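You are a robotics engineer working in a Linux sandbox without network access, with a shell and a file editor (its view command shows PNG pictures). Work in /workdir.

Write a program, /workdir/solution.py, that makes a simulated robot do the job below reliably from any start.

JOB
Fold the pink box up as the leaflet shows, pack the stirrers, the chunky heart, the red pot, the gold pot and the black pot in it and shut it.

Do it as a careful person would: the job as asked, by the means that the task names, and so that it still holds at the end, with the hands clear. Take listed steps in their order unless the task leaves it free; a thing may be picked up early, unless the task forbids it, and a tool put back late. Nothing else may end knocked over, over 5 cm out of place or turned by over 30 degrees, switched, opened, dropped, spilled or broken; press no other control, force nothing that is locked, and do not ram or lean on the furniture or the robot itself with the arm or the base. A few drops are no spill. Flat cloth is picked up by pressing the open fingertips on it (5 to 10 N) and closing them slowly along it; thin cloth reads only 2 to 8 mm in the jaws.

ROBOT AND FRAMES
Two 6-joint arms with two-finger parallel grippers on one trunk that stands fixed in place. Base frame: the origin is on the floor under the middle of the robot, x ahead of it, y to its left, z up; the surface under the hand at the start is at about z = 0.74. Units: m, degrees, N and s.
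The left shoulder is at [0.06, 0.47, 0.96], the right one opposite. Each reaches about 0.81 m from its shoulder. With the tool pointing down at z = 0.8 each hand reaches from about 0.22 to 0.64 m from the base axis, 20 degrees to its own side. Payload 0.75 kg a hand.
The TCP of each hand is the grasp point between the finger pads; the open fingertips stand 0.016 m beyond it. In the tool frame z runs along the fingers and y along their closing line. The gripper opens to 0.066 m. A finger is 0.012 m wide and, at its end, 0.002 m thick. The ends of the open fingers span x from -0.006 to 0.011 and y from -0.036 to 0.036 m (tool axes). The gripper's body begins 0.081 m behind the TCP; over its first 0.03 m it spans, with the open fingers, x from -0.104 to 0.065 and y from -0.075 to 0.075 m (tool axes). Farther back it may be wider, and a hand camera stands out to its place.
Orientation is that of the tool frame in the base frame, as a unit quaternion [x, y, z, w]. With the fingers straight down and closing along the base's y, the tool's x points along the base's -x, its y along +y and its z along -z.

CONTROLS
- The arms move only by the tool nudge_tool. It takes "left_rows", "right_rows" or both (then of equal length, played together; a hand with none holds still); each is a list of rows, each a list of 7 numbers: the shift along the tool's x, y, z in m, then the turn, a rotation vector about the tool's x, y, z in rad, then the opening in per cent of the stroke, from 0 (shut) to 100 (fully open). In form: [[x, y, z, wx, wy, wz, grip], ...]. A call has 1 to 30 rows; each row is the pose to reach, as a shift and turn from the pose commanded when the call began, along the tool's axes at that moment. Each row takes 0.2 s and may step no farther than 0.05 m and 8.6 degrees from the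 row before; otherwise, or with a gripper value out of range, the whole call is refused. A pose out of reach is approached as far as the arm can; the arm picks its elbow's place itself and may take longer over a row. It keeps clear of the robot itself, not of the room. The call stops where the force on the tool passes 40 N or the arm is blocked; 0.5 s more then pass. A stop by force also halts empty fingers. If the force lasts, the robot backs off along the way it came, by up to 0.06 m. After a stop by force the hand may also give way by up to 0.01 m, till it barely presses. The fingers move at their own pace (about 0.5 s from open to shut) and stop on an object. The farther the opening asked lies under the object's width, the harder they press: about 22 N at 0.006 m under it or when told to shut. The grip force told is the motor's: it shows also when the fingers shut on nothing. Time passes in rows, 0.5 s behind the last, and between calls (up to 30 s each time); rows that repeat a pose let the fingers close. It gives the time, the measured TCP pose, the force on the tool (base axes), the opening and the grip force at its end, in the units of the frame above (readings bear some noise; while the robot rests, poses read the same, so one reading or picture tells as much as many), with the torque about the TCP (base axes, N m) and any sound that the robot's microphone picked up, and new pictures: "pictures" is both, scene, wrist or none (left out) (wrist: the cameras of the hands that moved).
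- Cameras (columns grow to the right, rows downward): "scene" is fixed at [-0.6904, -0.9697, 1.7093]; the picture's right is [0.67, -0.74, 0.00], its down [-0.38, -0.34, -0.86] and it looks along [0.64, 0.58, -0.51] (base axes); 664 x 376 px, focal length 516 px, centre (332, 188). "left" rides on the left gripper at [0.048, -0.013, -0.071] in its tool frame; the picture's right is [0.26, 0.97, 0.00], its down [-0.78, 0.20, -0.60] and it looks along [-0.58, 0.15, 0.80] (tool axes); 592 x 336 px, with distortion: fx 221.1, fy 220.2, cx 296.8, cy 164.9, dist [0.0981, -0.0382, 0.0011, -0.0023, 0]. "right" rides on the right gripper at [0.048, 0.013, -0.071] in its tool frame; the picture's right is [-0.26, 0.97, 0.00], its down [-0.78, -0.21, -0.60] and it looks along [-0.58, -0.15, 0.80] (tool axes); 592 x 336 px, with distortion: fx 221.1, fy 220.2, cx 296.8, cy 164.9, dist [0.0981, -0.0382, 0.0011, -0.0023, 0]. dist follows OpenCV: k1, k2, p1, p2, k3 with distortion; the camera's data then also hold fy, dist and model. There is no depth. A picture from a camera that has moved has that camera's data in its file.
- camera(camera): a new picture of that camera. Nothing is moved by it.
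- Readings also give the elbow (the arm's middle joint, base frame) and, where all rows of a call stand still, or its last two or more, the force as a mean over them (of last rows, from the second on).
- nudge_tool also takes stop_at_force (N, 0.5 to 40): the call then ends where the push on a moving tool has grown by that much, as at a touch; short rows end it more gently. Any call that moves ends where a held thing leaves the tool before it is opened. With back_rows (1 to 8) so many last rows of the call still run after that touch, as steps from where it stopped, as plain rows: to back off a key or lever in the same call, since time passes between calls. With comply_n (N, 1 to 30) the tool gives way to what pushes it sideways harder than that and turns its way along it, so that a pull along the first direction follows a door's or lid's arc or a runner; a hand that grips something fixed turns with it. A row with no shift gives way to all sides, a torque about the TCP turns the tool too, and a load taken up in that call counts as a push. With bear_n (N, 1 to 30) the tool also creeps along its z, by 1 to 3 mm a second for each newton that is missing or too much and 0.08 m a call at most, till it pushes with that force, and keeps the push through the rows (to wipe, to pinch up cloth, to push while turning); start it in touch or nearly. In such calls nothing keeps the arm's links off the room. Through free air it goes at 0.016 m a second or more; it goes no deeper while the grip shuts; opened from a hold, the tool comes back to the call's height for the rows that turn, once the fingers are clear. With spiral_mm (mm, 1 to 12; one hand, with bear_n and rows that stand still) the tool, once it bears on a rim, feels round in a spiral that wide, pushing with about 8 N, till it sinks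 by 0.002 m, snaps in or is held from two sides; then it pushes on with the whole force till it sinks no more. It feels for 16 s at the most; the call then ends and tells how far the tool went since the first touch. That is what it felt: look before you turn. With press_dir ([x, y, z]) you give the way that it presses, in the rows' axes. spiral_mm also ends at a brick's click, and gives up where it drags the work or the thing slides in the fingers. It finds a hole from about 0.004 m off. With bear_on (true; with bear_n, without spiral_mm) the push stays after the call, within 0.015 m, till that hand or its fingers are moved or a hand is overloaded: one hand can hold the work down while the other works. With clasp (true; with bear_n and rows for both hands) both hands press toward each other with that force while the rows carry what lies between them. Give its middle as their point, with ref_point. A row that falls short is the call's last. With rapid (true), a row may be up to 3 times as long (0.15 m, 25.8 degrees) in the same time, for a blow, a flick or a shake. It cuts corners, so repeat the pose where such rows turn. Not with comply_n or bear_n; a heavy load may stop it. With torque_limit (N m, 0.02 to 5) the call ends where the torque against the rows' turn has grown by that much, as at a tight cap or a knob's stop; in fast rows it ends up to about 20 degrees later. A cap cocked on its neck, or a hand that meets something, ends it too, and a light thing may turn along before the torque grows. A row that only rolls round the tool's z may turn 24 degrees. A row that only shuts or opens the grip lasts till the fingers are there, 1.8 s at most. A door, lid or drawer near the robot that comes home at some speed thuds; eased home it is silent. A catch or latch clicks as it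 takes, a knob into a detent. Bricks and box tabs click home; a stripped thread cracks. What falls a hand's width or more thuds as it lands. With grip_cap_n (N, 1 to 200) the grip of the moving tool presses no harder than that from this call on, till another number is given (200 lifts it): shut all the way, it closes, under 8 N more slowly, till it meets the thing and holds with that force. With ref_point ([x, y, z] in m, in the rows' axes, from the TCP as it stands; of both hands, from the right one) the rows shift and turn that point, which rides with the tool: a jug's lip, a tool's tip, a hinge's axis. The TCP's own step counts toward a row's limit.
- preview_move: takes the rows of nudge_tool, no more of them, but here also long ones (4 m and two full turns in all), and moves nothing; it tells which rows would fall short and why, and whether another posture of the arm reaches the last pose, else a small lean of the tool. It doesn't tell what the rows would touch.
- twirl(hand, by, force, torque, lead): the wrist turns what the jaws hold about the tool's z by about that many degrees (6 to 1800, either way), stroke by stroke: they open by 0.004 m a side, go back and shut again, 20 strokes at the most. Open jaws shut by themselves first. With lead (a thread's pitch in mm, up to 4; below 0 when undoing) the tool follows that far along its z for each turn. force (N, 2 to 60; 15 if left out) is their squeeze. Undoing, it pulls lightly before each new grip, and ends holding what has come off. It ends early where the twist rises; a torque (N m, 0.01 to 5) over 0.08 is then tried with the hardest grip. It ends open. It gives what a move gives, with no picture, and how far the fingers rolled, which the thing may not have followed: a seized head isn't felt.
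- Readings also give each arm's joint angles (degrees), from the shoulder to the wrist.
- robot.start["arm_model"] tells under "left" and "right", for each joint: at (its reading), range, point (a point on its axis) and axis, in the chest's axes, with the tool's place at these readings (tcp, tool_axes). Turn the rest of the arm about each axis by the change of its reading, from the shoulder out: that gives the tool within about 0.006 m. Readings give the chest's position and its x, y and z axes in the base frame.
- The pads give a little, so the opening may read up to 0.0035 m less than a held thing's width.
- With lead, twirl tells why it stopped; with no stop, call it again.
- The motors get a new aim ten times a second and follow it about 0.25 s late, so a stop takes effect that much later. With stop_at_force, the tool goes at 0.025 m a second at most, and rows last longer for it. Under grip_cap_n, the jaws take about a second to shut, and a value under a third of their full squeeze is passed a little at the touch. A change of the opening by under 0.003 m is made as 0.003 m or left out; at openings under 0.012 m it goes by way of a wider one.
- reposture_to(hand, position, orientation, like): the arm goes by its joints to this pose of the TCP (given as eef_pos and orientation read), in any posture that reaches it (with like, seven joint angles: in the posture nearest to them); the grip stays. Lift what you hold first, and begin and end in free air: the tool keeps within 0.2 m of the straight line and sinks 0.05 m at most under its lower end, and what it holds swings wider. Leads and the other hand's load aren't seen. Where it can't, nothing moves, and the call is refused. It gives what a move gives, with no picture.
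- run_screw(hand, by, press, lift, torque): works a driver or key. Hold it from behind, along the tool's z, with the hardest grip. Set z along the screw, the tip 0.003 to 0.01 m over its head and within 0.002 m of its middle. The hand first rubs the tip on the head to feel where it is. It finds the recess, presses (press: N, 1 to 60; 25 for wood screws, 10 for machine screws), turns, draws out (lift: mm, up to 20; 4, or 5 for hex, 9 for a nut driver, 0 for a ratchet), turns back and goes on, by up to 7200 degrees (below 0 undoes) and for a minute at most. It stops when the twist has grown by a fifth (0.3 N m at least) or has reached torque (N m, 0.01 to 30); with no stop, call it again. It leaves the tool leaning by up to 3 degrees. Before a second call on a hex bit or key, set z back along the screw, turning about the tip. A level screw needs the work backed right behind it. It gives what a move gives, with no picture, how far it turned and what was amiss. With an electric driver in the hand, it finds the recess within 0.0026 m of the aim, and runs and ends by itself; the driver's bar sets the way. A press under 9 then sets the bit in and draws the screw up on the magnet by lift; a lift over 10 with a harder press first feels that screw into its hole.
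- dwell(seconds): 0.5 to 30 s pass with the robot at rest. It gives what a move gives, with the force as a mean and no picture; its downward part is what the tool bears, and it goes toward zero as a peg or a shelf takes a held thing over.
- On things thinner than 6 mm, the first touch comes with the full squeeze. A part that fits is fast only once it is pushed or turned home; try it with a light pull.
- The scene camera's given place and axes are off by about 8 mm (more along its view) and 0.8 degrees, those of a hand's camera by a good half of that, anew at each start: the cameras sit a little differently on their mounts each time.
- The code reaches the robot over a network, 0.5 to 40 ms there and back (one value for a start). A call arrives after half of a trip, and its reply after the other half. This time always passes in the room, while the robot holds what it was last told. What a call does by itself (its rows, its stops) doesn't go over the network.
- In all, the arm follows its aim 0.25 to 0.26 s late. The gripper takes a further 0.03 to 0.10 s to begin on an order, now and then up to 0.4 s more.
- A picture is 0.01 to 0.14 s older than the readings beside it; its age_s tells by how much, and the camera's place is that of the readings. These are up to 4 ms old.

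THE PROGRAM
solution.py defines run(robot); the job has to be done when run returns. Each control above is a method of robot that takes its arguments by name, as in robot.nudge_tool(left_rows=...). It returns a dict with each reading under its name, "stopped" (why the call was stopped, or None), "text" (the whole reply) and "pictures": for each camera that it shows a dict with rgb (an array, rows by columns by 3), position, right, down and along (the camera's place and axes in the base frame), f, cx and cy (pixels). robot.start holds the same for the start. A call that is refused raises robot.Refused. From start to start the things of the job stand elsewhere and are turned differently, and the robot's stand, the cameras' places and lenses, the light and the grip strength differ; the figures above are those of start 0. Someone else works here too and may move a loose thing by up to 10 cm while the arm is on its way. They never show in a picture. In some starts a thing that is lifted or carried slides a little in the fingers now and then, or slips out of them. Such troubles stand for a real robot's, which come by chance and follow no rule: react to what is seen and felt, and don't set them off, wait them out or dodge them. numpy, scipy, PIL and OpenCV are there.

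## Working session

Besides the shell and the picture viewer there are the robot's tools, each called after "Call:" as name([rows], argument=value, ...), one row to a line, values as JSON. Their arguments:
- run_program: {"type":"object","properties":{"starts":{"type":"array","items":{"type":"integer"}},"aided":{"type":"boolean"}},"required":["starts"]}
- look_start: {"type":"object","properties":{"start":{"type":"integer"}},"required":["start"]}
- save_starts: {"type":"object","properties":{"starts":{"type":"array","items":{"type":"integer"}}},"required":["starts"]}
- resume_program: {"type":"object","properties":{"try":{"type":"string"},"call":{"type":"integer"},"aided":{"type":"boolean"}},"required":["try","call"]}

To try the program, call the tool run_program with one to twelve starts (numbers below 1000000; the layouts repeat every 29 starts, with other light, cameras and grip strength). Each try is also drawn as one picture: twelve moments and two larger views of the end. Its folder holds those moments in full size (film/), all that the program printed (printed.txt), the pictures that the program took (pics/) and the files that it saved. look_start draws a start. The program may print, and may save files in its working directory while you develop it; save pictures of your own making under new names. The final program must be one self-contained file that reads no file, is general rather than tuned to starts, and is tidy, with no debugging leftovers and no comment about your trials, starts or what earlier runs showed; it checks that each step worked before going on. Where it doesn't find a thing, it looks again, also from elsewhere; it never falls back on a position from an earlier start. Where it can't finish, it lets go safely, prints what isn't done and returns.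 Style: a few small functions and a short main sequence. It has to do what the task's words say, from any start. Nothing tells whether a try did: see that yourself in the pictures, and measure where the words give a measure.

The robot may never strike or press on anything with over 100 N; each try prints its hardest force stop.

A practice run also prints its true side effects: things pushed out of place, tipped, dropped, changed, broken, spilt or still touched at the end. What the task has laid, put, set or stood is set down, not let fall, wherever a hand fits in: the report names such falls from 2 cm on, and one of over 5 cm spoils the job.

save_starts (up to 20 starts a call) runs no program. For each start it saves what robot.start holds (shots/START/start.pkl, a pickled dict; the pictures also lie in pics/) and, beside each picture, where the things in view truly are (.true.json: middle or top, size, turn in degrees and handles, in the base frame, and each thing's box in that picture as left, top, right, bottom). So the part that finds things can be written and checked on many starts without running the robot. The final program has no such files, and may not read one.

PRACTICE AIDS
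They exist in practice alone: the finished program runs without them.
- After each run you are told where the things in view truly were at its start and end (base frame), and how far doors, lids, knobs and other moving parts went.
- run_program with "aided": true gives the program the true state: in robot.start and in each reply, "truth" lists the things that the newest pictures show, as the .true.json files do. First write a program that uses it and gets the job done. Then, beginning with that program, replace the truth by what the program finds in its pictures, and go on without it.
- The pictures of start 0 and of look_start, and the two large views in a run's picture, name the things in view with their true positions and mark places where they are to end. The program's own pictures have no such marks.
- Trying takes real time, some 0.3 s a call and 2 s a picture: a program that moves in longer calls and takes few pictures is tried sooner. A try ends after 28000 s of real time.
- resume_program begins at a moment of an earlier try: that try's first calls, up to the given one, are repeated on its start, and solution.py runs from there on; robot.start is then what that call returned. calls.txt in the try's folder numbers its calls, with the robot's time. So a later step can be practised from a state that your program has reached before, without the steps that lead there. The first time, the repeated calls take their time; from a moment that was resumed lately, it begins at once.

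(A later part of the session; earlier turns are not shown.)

View /workdir/runs/100_start160/film.png

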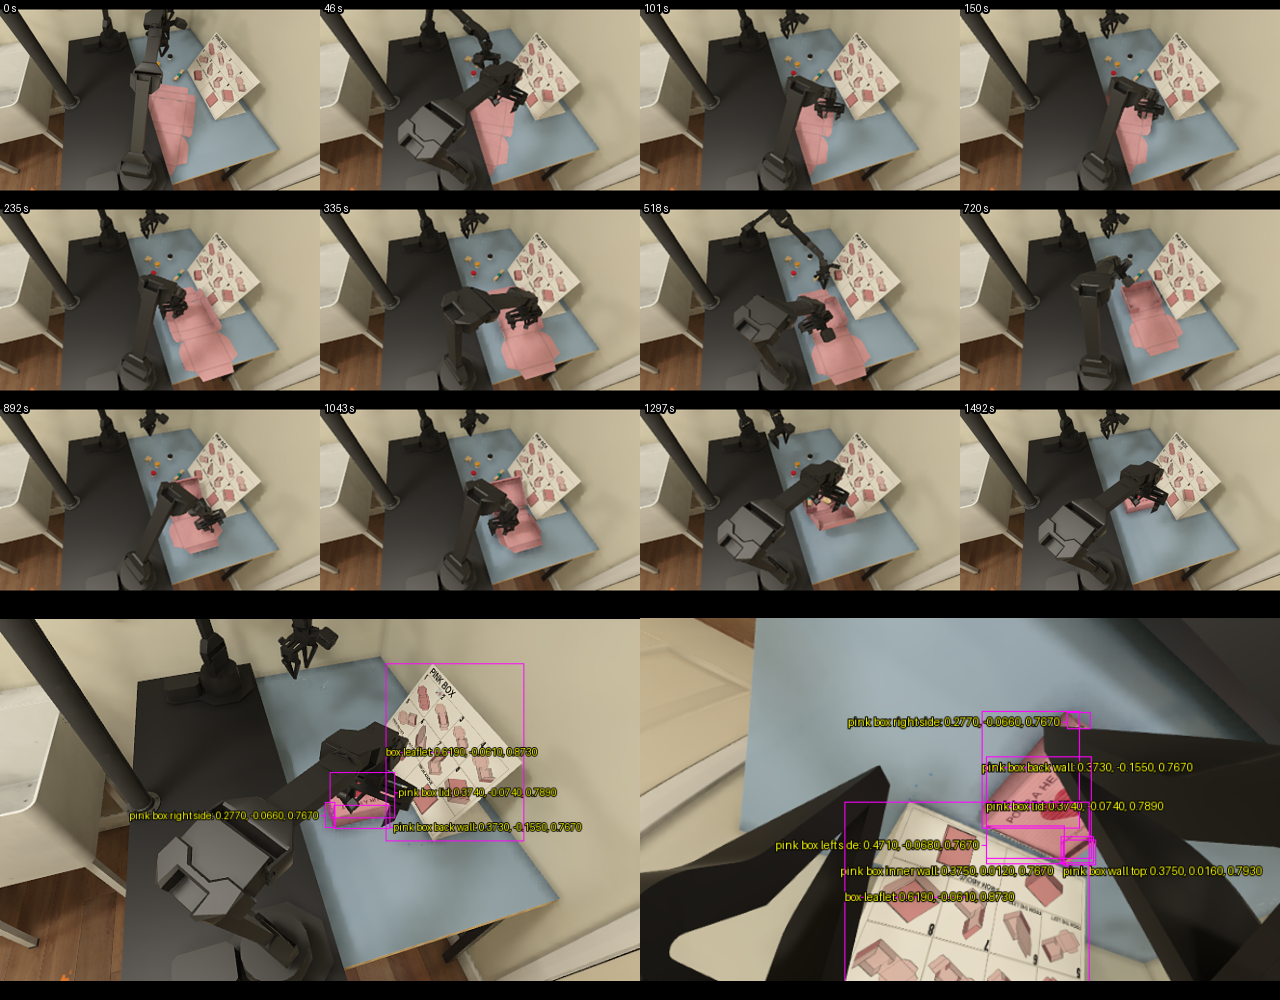

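Call:
run_program(starts=[167,168,169,170,171,172,173,174,175])

```text
start 167: the program ran to its end; ended at 1534 s after 746 calls; force stops 0; side effects: none; picture: runs/101_start167/film.png
truly, at the start (base frame, m): pink box middle [0.432, -0.062, 0.741], turned -177.0 degrees; stirrers middle [0.599, 0.216, 0.748], turned 51.0 degrees; pink box inside top [0.432, -0.064, 0.743], turned -177.0 degrees; chunky heart middle [0.286, 0.36, 0.749], turned -172.0 degrees; red pot middle [0.298, 0.287, 0.755], turned 29.0 degrees; gold pot middle [0.418, 0.201, 0.755], turned 38.0 degrees; black pot middle [0.494, 0.382, 0.755], turned -77.0 degrees; pink box right side middle [0.31, -0.069, 0.741], turned to 0.0 degrees (shut 90.0, open 0.0); pink box right front ear middle [0.304, 0.043, 0.741], turned to -0.0 degrees (shut 90.0, open 0.0); pink box front wall middle [0.425, 0.05, 0.741], turned to -0.0 degrees (shut 90.0, open 0.0); pink box right back ear middle [0.316, -0.18, 0.741], turned to 0.0 degrees (shut 90.0, open 0.0); pink box wall top middle [0.424, 0.079, 0.741], turned to -0.0 degrees (shut 90.0, open 0.0); pink box back wall middle [0.438, -0.174, 0.741], turned to -0.0 degrees (shut 90.0, open 0.0); pink box inner wall middle [0.422, 0.107, 0.741], turned to -0.0 degrees (shut 90.0, open 0.0); pink box left side middle [0.554, -0.055, 0.741], turned to 0.0 degrees (shut 90.0, open 0.0); pink box left front ear middle [0.547, 0.057, 0.741], turned to -0.0 degrees (shut 90.0, open 0.0)
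truly, at the end (base frame, m): pink box back wall middle [0.373, -0.156, 0.767], turned to 87.7 degrees (shut 90.0, open 0.0); pink box lid middle [0.374, -0.075, 0.789], turned to 94.6 degrees (shut 90.0, open 0.0); pink box wall top middle [0.374, 0.015, 0.792], turned to 91.7 degrees (shut 90.0, open 0.0); pink box right lid wing middle [0.282, -0.073, 0.769], turned to 92.0 degrees (shut 90.0, open 0.0); pink box right side middle [0.277, -0.068, 0.767], turned to 89.7 degrees (shut 90.0, open 0.0); pink box front wall middle [0.374, 0.019, 0.767], turned to 89.5 degrees (shut 90.0, open 0.0); pink box inner wall middle [0.374, 0.012, 0.767], turned to 88.4 degrees (shut 90.0, open 0.0); pink box left side middle [0.47, -0.068, 0.767], turned to 89.7 degrees (shut 90.0, open 0.0)
truly, parts that move: pink box right side turns from 90 (shut) to 0 (open) degrees: 0 at the start, 0 to 124.1 on the way, 89.7 at the end; pink box right front ear turns from 90 (shut) to 0 (open) degrees: -0 at the start, -0.7 to 147.1 on the way, 89.6 at the end; pink box front wall turns from 90 (shut) to 0 (open) degrees: -0 at the start, -1.9 to 92.3 on the way, 89.5 at the end; pink box right back ear turns from 90 (shut) to 0 (open) degrees: 0 at the start, 0 to 148.2 on the way, 89.5 at the end; pink box wall top turns from 90 (shut) to 0 (open) degrees: -0 at the start, -0.1 to 94 on the way, 91.7 at the end; pink box back wall turns from 90 (shut) to 0 (open) degrees: -0 at the start, -1.1 to 90.5 on the way, 87.7 at the end; pink box inner wall turns from 90 (shut) to 0 (open) degrees: -0 at the start, -1 to 109.8 on the way, 88.4 at the end; pink box left side turns from 90 (shut) to 0 (open) degrees: 0 at the start, 0 to 141.3 on the way, 89.7 at the end

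start 168: the program ran to its end; ended at 1469 s after 709 calls; force stops 1, the hardest at 40 N; side effects: none; picture: runs/101_start168/film.png
truly, at the start (base frame, m): pink box middle [0.323, -0.031, 0.741], turned -162.0 degrees; stirrers middle [0.295, 0.382, 0.748], turned 143.0 degrees; pink box inside top [0.323, -0.033, 0.743], turned -162.0 degrees; chunky heart middle [0.417, 0.205, 0.749], turned 7.0 degrees; red pot middle [0.348, 0.23, 0.755], turned 169.0 degrees; gold pot middle [0.281, 0.216, 0.755], turned 59.0 degrees; pink box right side middle [0.207, -0.069, 0.741], turned to 0.0 degrees (shut 90.0, open 0.0); pink box front wall middle [0.288, 0.076, 0.741], turned to -0.0 degrees (shut 90.0, open 0.0); pink box back wall middle [0.358, -0.138, 0.741], turned to -0.0 degrees (shut 90.0, open 0.0); pink box right front ear middle [0.172, 0.038, 0.741], turned to -0.0 degrees (shut 90.0, open 0.0); pink box wall top middle [0.279, 0.103, 0.741], turned to -0.0 degrees (shut 90.0, open 0.0); pink box inner wall middle [0.271, 0.13, 0.741], turned to -0.0 degrees (shut 90.0, open 0.0); pink box left front ear middle [0.404, 0.114, 0.741], turned to -0.0 degrees (shut 90.0, open 0.0); pink box right back ear middle [0.241, -0.175, 0.741], turned to 0.0 degrees (shut 90.0, open 0.0); pink box left side middle [0.439, 0.007, 0.741], turned to 0.0 degrees (shut 90.0, open 0.0); pink box left back ear middle [0.473, -0.1, 0.741], turned to 0.0 degrees (shut 90.0, open 0.0)
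truly, at the end (base frame, m): pink box middle [0.376, -0.067, 0.741], turned -180.0 degrees; pink box back wall middle [0.377, -0.154, 0.767], turned to 87.7 degrees (shut 90.0, open 0.0); pink box wall top middle [0.376, 0.017, 0.793], turned to 89.1 degrees (shut 90.0, open 0.0); pink box lid middle [0.376, -0.074, 0.789], turned to 94.6 degrees (shut 90.0, open 0.0); pink box right lid wing middle [0.285, -0.072, 0.769], turned to 90.8 degrees (shut 90.0, open 0.0); pink box front wall middle [0.376, 0.02, 0.767], turned to 89.4 degrees (shut 90.0, open 0.0); pink box right side middle [0.28, -0.067, 0.767], turned to 89.7 degrees (shut 90.0, open 0.0); pink box inner wall middle [0.376, 0.013, 0.768], turned to 90.1 degrees (shut 90.0, open 0.0); pink box left side middle [0.473, -0.066, 0.767], turned to 89.7 degrees (shut 90.0, open 0.0)
truly, parts that move: pink box right side turns from 90 (shut) to 0 (open) degrees: 0 at the start, 0 to 127.5 on the way, 89.7 at the end; pink box front wall turns from 90 (shut) to 0 (open) degrees: -0 at the start, -1.8 to 91 on the way, 89.4 at the end; pink box back wall turns from 90 (shut) to 0 (open) degrees: -0 at the start, -1.6 to 90.5 on the way, 87.7 at the end; pink box right front ear turns from 90 (shut) to 0 (open) degrees: -0 at the start, -0.8 to 147.2 on the way, 89.6 at the end; pink box wall top turns from 90 (shut) to 0 (open) degrees: -0 at the start, -0.1 to 92.6 on the way, 89.1 at the end; pink box inner wall turns from 90 (shut) to 0 (open) degrees: -0 at the start, -0.9 to 110 on the way, 90.1 at the end; pink box left front ear turns from 90 (shut) to 0 (open) degrees: -0 at the start, -16.6 to 144.3 on the way, 89.6 at the end; pink box right back ear turns from 90 (shut) to 0 (open) degrees: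 0 at the start, 0 to 147.7 on the way, 89.5 at the end

start 169: the program ran to its end; ended at 1534 s after 735 calls; force stops 1, the hardest at 40 N; side effects: none; picture: runs/101_start169/film.png
truly, at the start (base frame, m): pink box middle [0.445, -0.126, 0.741], turned 177.0 degrees; stirrers middle [0.348, 0.21, 0.748], turned 32.0 degrees; pink box inside top [0.445, -0.128, 0.743], turned 177.0 degrees; chunky heart middle [0.381, 0.343, 0.749], turned -120.0 degrees; red pot middle [0.495, 0.247, 0.755], turned -8.0 degrees; gold pot middle [0.567, 0.196, 0.755], turned 80.0 degrees; black pot middle [0.467, 0.134, 0.755], turned -113.0 degrees; pink box right front ear middle [0.329, -0.008, 0.741], turned to -0.0 degrees (shut 90.0, open 0.0); pink box right side middle [0.323, -0.12, 0.741], turned to 0.0 degrees (shut 90.0, open 0.0); pink box front wall middle [0.451, -0.014, 0.741], turned to -0.0 degrees (shut 90.0, open 0.0); pink box wall top middle [0.452, 0.015, 0.741], turned to -0.0 degrees (shut 90.0, open 0.0); pink box inner wall middle [0.453, 0.044, 0.741], turned to -0.0 degrees (shut 90.0, open 0.0); pink box right back ear middle [0.318, -0.232, 0.741], turned to 0.0 degrees (shut 90.0, open 0.0); pink box back wall middle [0.44, -0.238, 0.741], turned to -0.0 degrees (shut 90.0, open 0.0); pink box left front ear middle [0.573, -0.019, 0.741], turned to -0.0 degrees (shut 90.0, open 0.0); pink box left side middle [0.567, -0.132, 0.741], turned to 0.0 degrees (shut 90.0, open 0.0)
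truly, at the end (base frame, m): pink box back wall middle [0.37, -0.155, 0.767], turned to 87.7 degrees (shut 90.0, open 0.0); pink box lid middle [0.37, -0.074, 0.789], turned to 94.6 degrees (shut 90.0, open 0.0); pink box wall top middle [0.371, 0.016, 0.793], turned to 88.9 degrees (shut 90.0, open 0.0); pink box right lid wing middle [0.279, -0.071, 0.769], turned to 93.3 degrees (shut 90.0, open 0.0); pink box right side middle [0.274, -0.067, 0.767], turned to 89.7 degrees (shut 90.0, open 0.0); pink box front wall middle [0.371, 0.02, 0.767], turned to 89.4 degrees (shut 90.0, open 0.0); pink box inner wall middle [0.371, 0.012, 0.768], turned to 90.3 degrees (shut 90.0, open 0.0); pink box left side middle [0.467, -0.068, 0.767], turned to 89.7 degrees (shut 90.0, open 0.0)
truly, parts that move: pink box right front ear turns from 90 (shut) to 0 (open) degrees: -0 at the start, -1 to 147.7 on the way, 89.6 at the end; pink box right side turns from 90 (shut) to 0 (open) degrees: 0 at the start, 0 to 130.6 on the way, 89.7 at the end; pink box front wall turns from 90 (shut) to 0 (open) degrees: -0 at the start, -2.1 to 90.9 on the way, 89.4 at the end; pink box wall top turns from 90 (shut) to 0 (open) degrees: -0 at the start, -0.1 to 92.6 on the way, 88.9 at the end; pink box inner wall turns from 90 (shut) to 0 (open) degrees: -0 at the start, -1.1 to 109.8 on the way, 90.3 at the end; pink box right back ear turns from 90 (shut) to 0 (open) degrees: 0 at the start, -1.1 to 147.8 on the way, 89.5 at the end; pink box back wall turns from 90 (shut) to 0 (open) degrees: -0 at the start, -1.1 to 90.5 on the way, 87.7 at the end; pink box left front ear turns from 90 (shut) to 0 (open) degrees: -0 at the start, -15.8 to 144.1 on the way, 89.6 at the end

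start 170: the program ran to its end; ended at 1586 s after 734 calls; force stops 0; side effects: none; picture: runs/101_start170/film.png
truly, at the start (base frame, m): pink box middle [0.377, -0.043, 0.741], turned -170.0 degrees; stirrers middle [0.579, 0.313, 0.748], turned -80.0 degrees; pink box inside top [0.378, -0.045, 0.743], turned -170.0 degrees; chunky heart middle [0.443, 0.277, 0.749], turned -122.0 degrees; red pot middle [0.353, 0.252, 0.755], turned -69.0 degrees; gold pot middle [0.283, 0.216, 0.755], turned -89.0 degrees; black pot middle [0.57, 0.146, 0.755], turned -161.0 degrees; pink box front wall middle [0.357, 0.067, 0.741], turned to -0.0 degrees (shut 90.0, open 0.0); pink box right side middle [0.257, -0.065, 0.741], turned to 0.0 degrees (shut 90.0, open 0.0); pink box wall top middle [0.352, 0.096, 0.741], turned to -0.0 degrees (shut 90.0, open 0.0); pink box back wall middle [0.397, -0.154, 0.741], turned to -0.0 degrees (shut 90.0, open 0.0); pink box right front ear middle [0.237, 0.046, 0.741], turned to -0.0 degrees (shut 90.0, open 0.0); pink box left side middle [0.498, -0.021, 0.741], turned to 0.0 degrees (shut 90.0, open 0.0); pink box inner wall middle [0.347, 0.124, 0.741], turned to -0.0 degrees (shut 90.0, open 0.0); pink box right back ear middle [0.277, -0.175, 0.741], turned to 0.0 degrees (shut 90.0, open 0.0); pink box left front ear middle [0.477, 0.089, 0.741], turned to -0.0 degrees (shut 90.0, open 0.0)
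truly, at the end (base frame, m): pink box middle [0.38, -0.067, 0.741], turned 180.0 degrees; stirrers middle [0.327, -0.065, 0.751], turned -106.0 degrees; pink box back wall middle [0.38, -0.155, 0.767], turned to 87.4 degrees (shut 90.0, open 0.0); pink box right lid wing middle [0.268, -0.071, 0.802], turned to -12.7 degrees (shut 90.0, open 0.0); pink box lid middle [0.38, -0.074, 0.797], turned to 89.4 degrees (shut 90.0, open 0.0); pink box right side middle [0.283, -0.067, 0.767], turned to 89.1 degrees (shut 90.0, open 0.0); pink box wall top middle [0.38, 0.017, 0.793], turned to 80.2 degrees (shut 90.0, open 0.0); pink box front wall middle [0.38, 0.02, 0.767], turned to 89.5 degrees (shut 90.0, open 0.0); pink box lid flap middle [0.38, 0.008, 0.78], turned to 89.7 degrees (shut 90.0, open 0.0); pink box inner wall middle [0.38, 0.013, 0.769], turned to 98.9 degrees (shut 90.0, open 0.0); pink box left side middle [0.477, -0.067, 0.767], turned to 89.3 degrees (shut 90.0, open 0.0)
truly, parts that move: pink box front wall turns from 90 (shut) to 0 (open) degrees: -0 at the start, -1.3 to 94.5 on the way, 89.5 at the end; pink box right side turns from 90 (shut) to 0 (open) degrees: 0 at the start, 0 to 127.3 on the way, 89.1 at the end; pink box wall top turns from 90 (shut) to 0 (open) degrees: -0 at the start, -0.1 to 89.3 on the way, 80.2 at the end; pink box back wall turns from 90 (shut) to 0 (open) degrees: -0 at the start, -1.9 to 90.5 on the way, 87.4 at the end; pink box right front ear turns from 90 (shut) to 0 (open) degrees: -0 at the start, -0.5 to 147.1 on the way, 89.6 at the end; pink box left side turns from 90 (shut) to 0 (open) degrees: 0 at the start, 0 to 139.2 on the way, 89.3 at the end; pink box inner wall turns from 90 (shut) to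 0 (open) degrees: -0 at the start, -0.9 to 122.3 on the way, 98.9 at the end; pink box right back ear turns from 90 (shut) to 0 (open) degrees: 0 at the start, 0 to 147.7 on the way, 89.4 at the end
Stopped: the box is not found. Not done: shut lid

start 171: the program ran to its end; ended at 1413 s after 701 calls; force stops 0; side effects: none; picture: runs/101_start171/film.png
truly, at the start (base frame, m): pink box middle [0.392, -0.074, 0.741], turned -164.0 degrees; stirrers middle [0.555, 0.223, 0.748], turned -125.0 degrees; pink box inside top [0.393, -0.075, 0.743], turned -164.0 degrees; chunky heart middle [0.59, 0.353, 0.749], turned 159.0 degrees; red pot middle [0.455, 0.277, 0.755], turned 61.0 degrees; gold pot middle [0.353, 0.39, 0.755], turned -25.0 degrees; black pot middle [0.3, 0.181, 0.755], turned 94.0 degrees; pink box right front ear middle [0.244, 0.001, 0.741], turned to -0.0 degrees (shut 90.0, open 0.0); pink box front wall middle [0.362, 0.034, 0.741], turned to -0.0 degrees (shut 90.0, open 0.0); pink box wall top middle [0.354, 0.062, 0.741], turned to -0.0 degrees (shut 90.0, open 0.0); pink box inner wall middle [0.346, 0.089, 0.741], turned to -0.0 degrees (shut 90.0, open 0.0); pink box right side middle [0.275, -0.107, 0.741], turned to 0.0 degrees (shut 90.0, open 0.0); pink box left front ear middle [0.479, 0.068, 0.741], turned to -0.0 degrees (shut 90.0, open 0.0); pink box left side middle [0.51, -0.04, 0.741], turned to 0.0 degrees (shut 90.0, open 0.0); pink box right back ear middle [0.306, -0.215, 0.741], turned to 0.0 degrees (shut 90.0, open 0.0); pink box back wall middle [0.423, -0.182, 0.741], turned to -0.0 degrees (shut 90.0, open 0.0)
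truly, at the end (base frame, m): pink box back wall middle [0.373, -0.15, 0.767], turned to 87.7 degrees (shut 90.0, open 0.0); pink box wall top middle [0.375, 0.021, 0.793], turned to 88.0 degrees (shut 90.0, open 0.0); pink box lid middle [0.374, -0.07, 0.789], turned to 94.6 degrees (shut 90.0, open 0.0); pink box right lid wing middle [0.283, -0.067, 0.769], turned to 93.8 degrees (shut 90.0, open 0.0); pink box front wall middle [0.375, 0.024, 0.767], turned to 89.4 degrees (shut 90.0, open 0.0); pink box right side middle [0.277, -0.062, 0.767], turned to 89.7 degrees (shut 90.0, open 0.0); pink box inner wall middle [0.375, 0.017, 0.768], turned to 91.2 degrees (shut 90.0, open 0.0); pink box left side middle [0.471, -0.063, 0.767], turned to 89.7 degrees (shut 90.0, open 0.0)
truly, parts that move: pink box right front ear turns from 90 (shut) to 0 (open) degrees: -0 at the start, -1.4 to 148.1 on the way, 89.6 at the end; pink box front wall turns from 90 (shut) to 0 (open) degrees: -0 at the start, -1.3 to 92.4 on the way, 89.4 at the end; pink box wall top turns from 90 (shut) to 0 (open) degrees: -0 at the start, -0.2 to 91.6 on the way, 88 at the end; pink box inner wall turns from 90 (shut) to 0 (open) degrees: -0 at the start, -1.4 to 110.1 on the way, 91.2 at the end; pink box right side turns from 90 (shut) to 0 (open) degrees: 0 at the start, 0 to 130.5 on the way, 89.7 at the end; pink box left front ear turns from 90 (shut) to 0 (open) degrees: -0 at the start, -6.1 to 145.7 on the way, 89.6 at the end; pink box left side turns from 90 (shut) to 0 (open) degrees: 0 at the start, 0 to 137.6 on the way, 89.7 at the end; pink box right back ear turns from 90 (shut) to 0 (open) degrees: 0 at the start, -1.4 to 148.4 on the way, 89.5 at the end

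start 172: the program ran to its end; ended at 1352 s after 654 calls; force stops 0; side effects: none; picture: runs/101_start172/film.png
truly, at the start (base frame, m): pink box middle [0.392, -0.148, 0.741], turned 147.0 degrees; stirrers middle [0.327, 0.296, 0.748], turned -102.0 degrees; pink box inside top [0.391, -0.149, 0.743], turned 147.0 degrees; chunky heart middle [0.308, 0.107, 0.749], turned 110.0 degrees; red pot middle [0.441, 0.251, 0.755], turned -84.0 degrees; gold pot middle [0.506, 0.173, 0.755], turned -167.0 degrees; black pot middle [0.389, 0.18, 0.755], turned 131.0 degrees; pink box right side middle [0.29, -0.081, 0.741], turned to 0.0 degrees (shut 90.0, open 0.0); pink box right front ear middle [0.351, 0.013, 0.741], turned to -0.0 degrees (shut 90.0, open 0.0); pink box right back ear middle [0.229, -0.175, 0.741], turned to 0.0 degrees (shut 90.0, open 0.0); pink box front wall middle [0.454, -0.054, 0.741], turned to -0.0 degrees (shut 90.0, open 0.0); pink box back wall middle [0.331, -0.242, 0.741], turned to -0.0 degrees (shut 90.0, open 0.0); pink box wall top middle [0.469, -0.03, 0.741], turned to -0.0 degrees (shut 90.0, open 0.0); pink box inner wall middle [0.485, -0.006, 0.741], turned to -0.0 degrees (shut 90.0, open 0.0); pink box left side middle [0.494, -0.215, 0.741], turned to 0.0 degrees (shut 90.0, open 0.0); pink box left front ear middle [0.556, -0.12, 0.741], turned to -0.0 degrees (shut 90.0, open 0.0)
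truly, at the end (base frame, m): pink box back wall middle [0.374, -0.155, 0.767], turned to 87.7 degrees (shut 90.0, open 0.0); pink box lid middle [0.374, -0.074, 0.789], turned to 94.7 degrees (shut 90.0, open 0.0); pink box wall top middle [0.373, 0.016, 0.793], turned to 88.9 degrees (shut 90.0, open 0.0); pink box right lid wing middle [0.281, -0.072, 0.769], turned to 88.0 degrees (shut 90.0, open 0.0); pink box right side middle [0.277, -0.068, 0.767], turned to 89.7 degrees (shut 90.0, open 0.0); pink box front wall middle [0.373, 0.019, 0.767], turned to 89.4 degrees (shut 90.0, open 0.0); pink box inner wall middle [0.373, 0.012, 0.768], turned to 90.3 degrees (shut 90.0, open 0.0); pink box lid flap middle [0.373, 0.008, 0.765], turned to 85.1 degrees (shut 90.0, open 0.0); pink box left side middle [0.47, -0.067, 0.767], turned to 89.7 degrees (shut 90.0, open 0.0)
truly, parts that move: pink box right side turns from 90 (shut) to 0 (open) degrees: 0 at the start, 0 to 124.3 on the way, 89.7 at the end; pink box right front ear turns from 90 (shut) to 0 (open) degrees: -0 at the start, -0.1 to 147.7 on the way, 89.6 at the end; pink box right back ear turns from 90 (shut) to 0 (open) degrees: 0 at the start, 0 to 147.5 on the way, 89.5 at the end; pink box front wall turns from 90 (shut) to 0 (open) degrees: -0 at the start, -1.8 to 90.6 on the way, 89.4 at the end; pink box back wall turns from 90 (shut) to 0 (open) degrees: -0 at the start, -1.2 to 90.5 on the way, 87.7 at the end; pink box wall top turns from 90 (shut) to 0 (open) degrees: -0 at the start, -0.1 to 92.1 on the way, 88.9 at the end; pink box inner wall turns from 90 (shut) to 0 (open) degrees: -0 at the start, -0.7 to 109.9 on the way, 90.3 at the end; pink box left side turns from 90 (shut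) to 0 (open) degrees: 0 at the start, 0 to 144.4 on the way, 89.7 at the end

start 173: the program ran to its end; ended at 1517 s after 733 calls; force stops 0; side effects: none; picture: runs/101_start173/film.png
truly, at the start (base frame, m): pink box middle [0.439, -0.119, 0.741], turned -170.0 degrees; stirrers middle [0.624, 0.24, 0.748], turned -56.0 degrees; pink box inside top [0.439, -0.121, 0.743], turned -170.0 degrees; chunky heart middle [0.537, 0.171, 0.749], turned 75.0 degrees; red pot middle [0.303, 0.234, 0.755], turned -9.0 degrees; gold pot middle [0.391, 0.181, 0.755], turned -136.0 degrees; black pot middle [0.487, 0.267, 0.755], turned -178.0 degrees; pink box inner wall middle [0.41, 0.048, 0.741], turned to -0.0 degrees (shut 90.0, open 0.0); pink box right front ear middle [0.3, -0.029, 0.741], turned to -0.0 degrees (shut 90.0, open 0.0); pink box right side middle [0.318, -0.14, 0.741], turned to 0.0 degrees (shut 90.0, open 0.0); pink box wall top middle [0.415, 0.02, 0.741], turned to -0.0 degrees (shut 90.0, open 0.0); pink box front wall middle [0.42, -0.009, 0.741], turned to -0.0 degrees (shut 90.0, open 0.0); pink box right back ear middle [0.337, -0.25, 0.741], turned to 0.0 degrees (shut 90.0, open 0.0); pink box left front ear middle [0.54, 0.012, 0.741], turned to -0.0 degrees (shut 90.0, open 0.0); pink box back wall middle [0.457, -0.23, 0.741], turned to -0.0 degrees (shut 90.0, open 0.0); pink box left side middle [0.559, -0.099, 0.741], turned to 0.0 degrees (shut 90.0, open 0.0)
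truly, at the end (base frame, m): pink box back wall middle [0.382, -0.157, 0.767], turned to 87.7 degrees (shut 90.0, open 0.0); pink box lid middle [0.383, -0.077, 0.789], turned to 94.7 degrees (shut 90.0, open 0.0); pink box wall top middle [0.384, 0.014, 0.793], turned to 90.5 degrees (shut 90.0, open 0.0); pink box right lid wing middle [0.29, -0.073, 0.769], turned to 88.0 degrees (shut 90.0, open 0.0); pink box right side middle [0.287, -0.068, 0.767], turned to 89.7 degrees (shut 90.0, open 0.0); pink box front wall middle [0.384, 0.017, 0.767], turned to 89.5 degrees (shut 90.0, open 0.0); pink box inner wall middle [0.384, 0.011, 0.767], turned to 90.0 degrees (shut 90.0, open 0.0); pink box left side middle [0.48, -0.071, 0.767], turned to 89.7 degrees (shut 90.0, open 0.0)
truly, parts that move: pink box inner wall turns from 90 (shut) to 0 (open) degrees: -0 at the start, -0.8 to 109.6 on the way, 90 at the end; pink box right front ear turns from 90 (shut) to 0 (open) degrees: -0 at the start, -0.5 to 147.5 on the way, 89.6 at the end; pink box right side turns from 90 (shut) to 0 (open) degrees: 0 at the start, 0 to 129 on the way, 89.7 at the end; pink box wall top turns from 90 (shut) to 0 (open) degrees: -0 at the start, -0.1 to 92.7 on the way, 90.5 at the end; pink box front wall turns from 90 (shut) to 0 (open) degrees: -0 at the start, -1.8 to 90.8 on the way, 89.5 at the end; pink box right back ear turns from 90 (shut) to 0 (open) degrees: 0 at the start, -0.5 to 147.8 on the way, 89.5 at the end; pink box left front ear turns from 90 (shut) to 0 (open) degrees: -0 at the start, -14.5 to 146.8 on the way, 89.6 at the end; pink box back wall turns from 90 (shut) to 0 (open) degrees: -0 at the start, -0.8 to 90.5 on the way, 87.7 at the end

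start 174: the program ran to its end; ended at 1459 s after 724 calls; force stops 0; side effects: none; picture: runs/101_start174/film.png
truly, at the start (base frame, m): pink box middle [0.397, -0.073, 0.741], turned 157.0 degrees; stirrers middle [0.317, 0.344, 0.748], turned 62.0 degrees; pink box inside top [0.396, -0.075, 0.743], turned 157.0 degrees; chunky heart middle [0.49, 0.286, 0.749], turned -163.0 degrees; red pot middle [0.423, 0.166, 0.755], turned -16.0 degrees; gold pot middle [0.32, 0.154, 0.755], turned 100.0 degrees; black pot middle [0.397, 0.247, 0.755], turned -106.0 degrees; pink box right side middle [0.285, -0.025, 0.741], turned to 0.0 degrees (shut 90.0, open 0.0); pink box right front ear middle [0.33, 0.079, 0.741], turned to -0.0 degrees (shut 90.0, open 0.0); pink box front wall middle [0.442, 0.03, 0.741], turned to -0.0 degrees (shut 90.0, open 0.0); pink box wall top middle [0.453, 0.056, 0.741], turned to -0.0 degrees (shut 90.0, open 0.0); pink box inner wall middle [0.464, 0.082, 0.741], turned to -0.0 degrees (shut 90.0, open 0.0); pink box right back ear middle [0.241, -0.127, 0.741], turned to 0.0 degrees (shut 90.0, open 0.0); pink box back wall middle [0.352, -0.176, 0.741], turned to -0.0 degrees (shut 90.0, open 0.0); pink box left side middle [0.509, -0.122, 0.741], turned to 0.0 degrees (shut 90.0, open 0.0); pink box left front ear middle [0.554, -0.018, 0.741], turned to -0.0 degrees (shut 90.0, open 0.0)
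truly, at the end (base frame, m): pink box back wall middle [0.376, -0.153, 0.767], turned to 87.7 degrees (shut 90.0, open 0.0); pink box lid middle [0.376, -0.072, 0.789], turned to 94.6 degrees (shut 90.0, open 0.0); pink box wall top middle [0.375, 0.018, 0.793], turned to 89.3 degrees (shut 90.0, open 0.0); pink box right lid wing middle [0.285, -0.07, 0.769], turned to 93.9 degrees (shut 90.0, open 0.0); pink box right side middle [0.279, -0.066, 0.767], turned to 89.7 degrees (shut 90.0, open 0.0); pink box front wall middle [0.375, 0.022, 0.767], turned to 89.4 degrees (shut 90.0, open 0.0); pink box inner wall middle [0.375, 0.014, 0.768], turned to 90.0 degrees (shut 90.0, open 0.0); pink box lid flap middle [0.375, 0.01, 0.765], turned to 85.1 degrees (shut 90.0, open 0.0); pink box left side middle [0.472, -0.065, 0.767], turned to 89.7 degrees (shut 90.0, open 0.0); box leaflet middle [0.683, -0.138, 0.873], turned -94.0 degrees
truly, parts that move: pink box right side turns from 90 (shut) to 0 (open) degrees: 0 at the start, 0 to 129.4 on the way, 89.7 at the end; pink box right front ear turns from 90 (shut) to 0 (open) degrees: -0 at the start, -1.4 to 147.4 on the way, 89.6 at the end; pink box front wall turns from 90 (shut) to 0 (open) degrees: -0 at the start, -1.6 to 90.7 on the way, 89.4 at the end; pink box wall top turns from 90 (shut) to 0 (open) degrees: -0 at the start, -0.1 to 92.9 on the way, 89.3 at the end; pink box inner wall turns from 90 (shut) to 0 (open) degrees: -0 at the start, -0.7 to 109.5 on the way, 90 at the end; pink box right back ear turns from 90 (shut) to 0 (open) degrees: 0 at the start, -1.4 to 148.1 on the way, 89.5 at the end; pink box back wall turns from 90 (shut) to 0 (open) degrees: -0 at the start, -0.7 to 90.5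 on the way, 87.7 at the end; pink box left side turns from 90 (shut) to 0 (open) degrees: 0 at the start, 0 to 141.5 on the way, 89.7 at the end

start 175: the program ran to its end; ended at 1476 s after 728 calls; force stops 0; side effects: none; picture: runs/101_start175/film.png
truly, at the start (base frame, m): pink box middle [0.335, -0.096, 0.741], turned -162.0 degrees; stirrers middle [0.511, 0.105, 0.748], turned -38.0 degrees; pink box inside top [0.336, -0.098, 0.743], turned -162.0 degrees; chunky heart middle [0.314, 0.184, 0.749], turned 116.0 degrees; red pot middle [0.533, 0.252, 0.755], turned -40.0 degrees; gold pot middle [0.433, 0.301, 0.755], turned 124.0 degrees; black pot middle [0.435, 0.368, 0.755], turned -47.0 degrees; pink box front wall middle [0.301, 0.011, 0.741], turned to -0.0 degrees (shut 90.0, open 0.0); pink box wall top middle [0.292, 0.038, 0.741], turned to -0.0 degrees (shut 90.0, open 0.0); pink box inner wall middle [0.283, 0.065, 0.741], turned to -0.0 degrees (shut 90.0, open 0.0); pink box right side middle [0.219, -0.134, 0.741], turned to 0.0 degrees (shut 90.0, open 0.0); pink box left front ear middle [0.417, 0.049, 0.741], turned to -0.0 degrees (shut 90.0, open 0.0); pink box left side middle [0.452, -0.058, 0.741], turned to 0.0 degrees (shut 90.0, open 0.0); pink box back wall middle [0.37, -0.203, 0.741], turned to -0.0 degrees (shut 90.0, open 0.0); pink box right back ear middle [0.254, -0.24, 0.741], turned to 0.0 degrees (shut 90.0, open 0.0); pink box left back ear middle [0.486, -0.165, 0.741], turned to 0.0 degrees (shut 90.0, open 0.0)
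truly, at the end (base frame, m): pink box back wall middle [0.373, -0.152, 0.767], turned to 87.7 degrees (shut 90.0, open 0.0); pink box lid middle [0.373, -0.071, 0.789], turned to 94.6 degrees (shut 90.0, open 0.0); pink box wall top middle [0.373, 0.019, 0.793], turned to 90.5 degrees (shut 90.0, open 0.0); pink box right lid wing middle [0.282, -0.069, 0.769], turned to 92.4 degrees (shut 90.0, open 0.0); pink box right side middle [0.277, -0.065, 0.767], turned to 89.7 degrees (shut 90.0, open 0.0); pink box front wall middle [0.373, 0.022, 0.767], turned to 89.4 degrees (shut 90.0, open 0.0); pink box inner wall middle [0.373, 0.015, 0.767], turned to 88.7 degrees (shut 90.0, open 0.0); pink box left side middle [0.47, -0.064, 0.767], turned to 89.7 degrees (shut 90.0, open 0.0)
truly, parts that move: pink box front wall turns from 90 (shut) to 0 (open) degrees: -0 at the start, -2 to 90.8 on the way, 89.4 at the end; pink box wall top turns from 90 (shut) to 0 (open) degrees: -0 at the start, -0.1 to 93.2 on the way, 90.5 at the end; pink box inner wall turns from 90 (shut) to 0 (open) degrees: -0 at the start, -1 to 109.8 on the way, 88.7 at the end; pink box right side turns from 90 (shut) to 0 (open) degrees: 0 at the start, 0 to 130.8 on the way, 89.7 at the end; pink box left front ear turns from 90 (shut) to 0 (open) degrees: -0 at the start, -22.3 to 145.8 on the way, 89.6 at the end; pink box left side turns from 90 (shut) to 0 (open) degrees: 0 at the start, 0 to 144.2 on the way, 89.7 at the end; pink box back wall turns from 90 (shut) to 0 (open) degrees: -0 at the start, -0.2 to 90.5 on the way, 87.7 at the end; pink box right back ear turns from 90 (shut) to 0 (open) degrees: 0 at the start, -1.1 to 147.9 on the way, 89.5 at the end
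```

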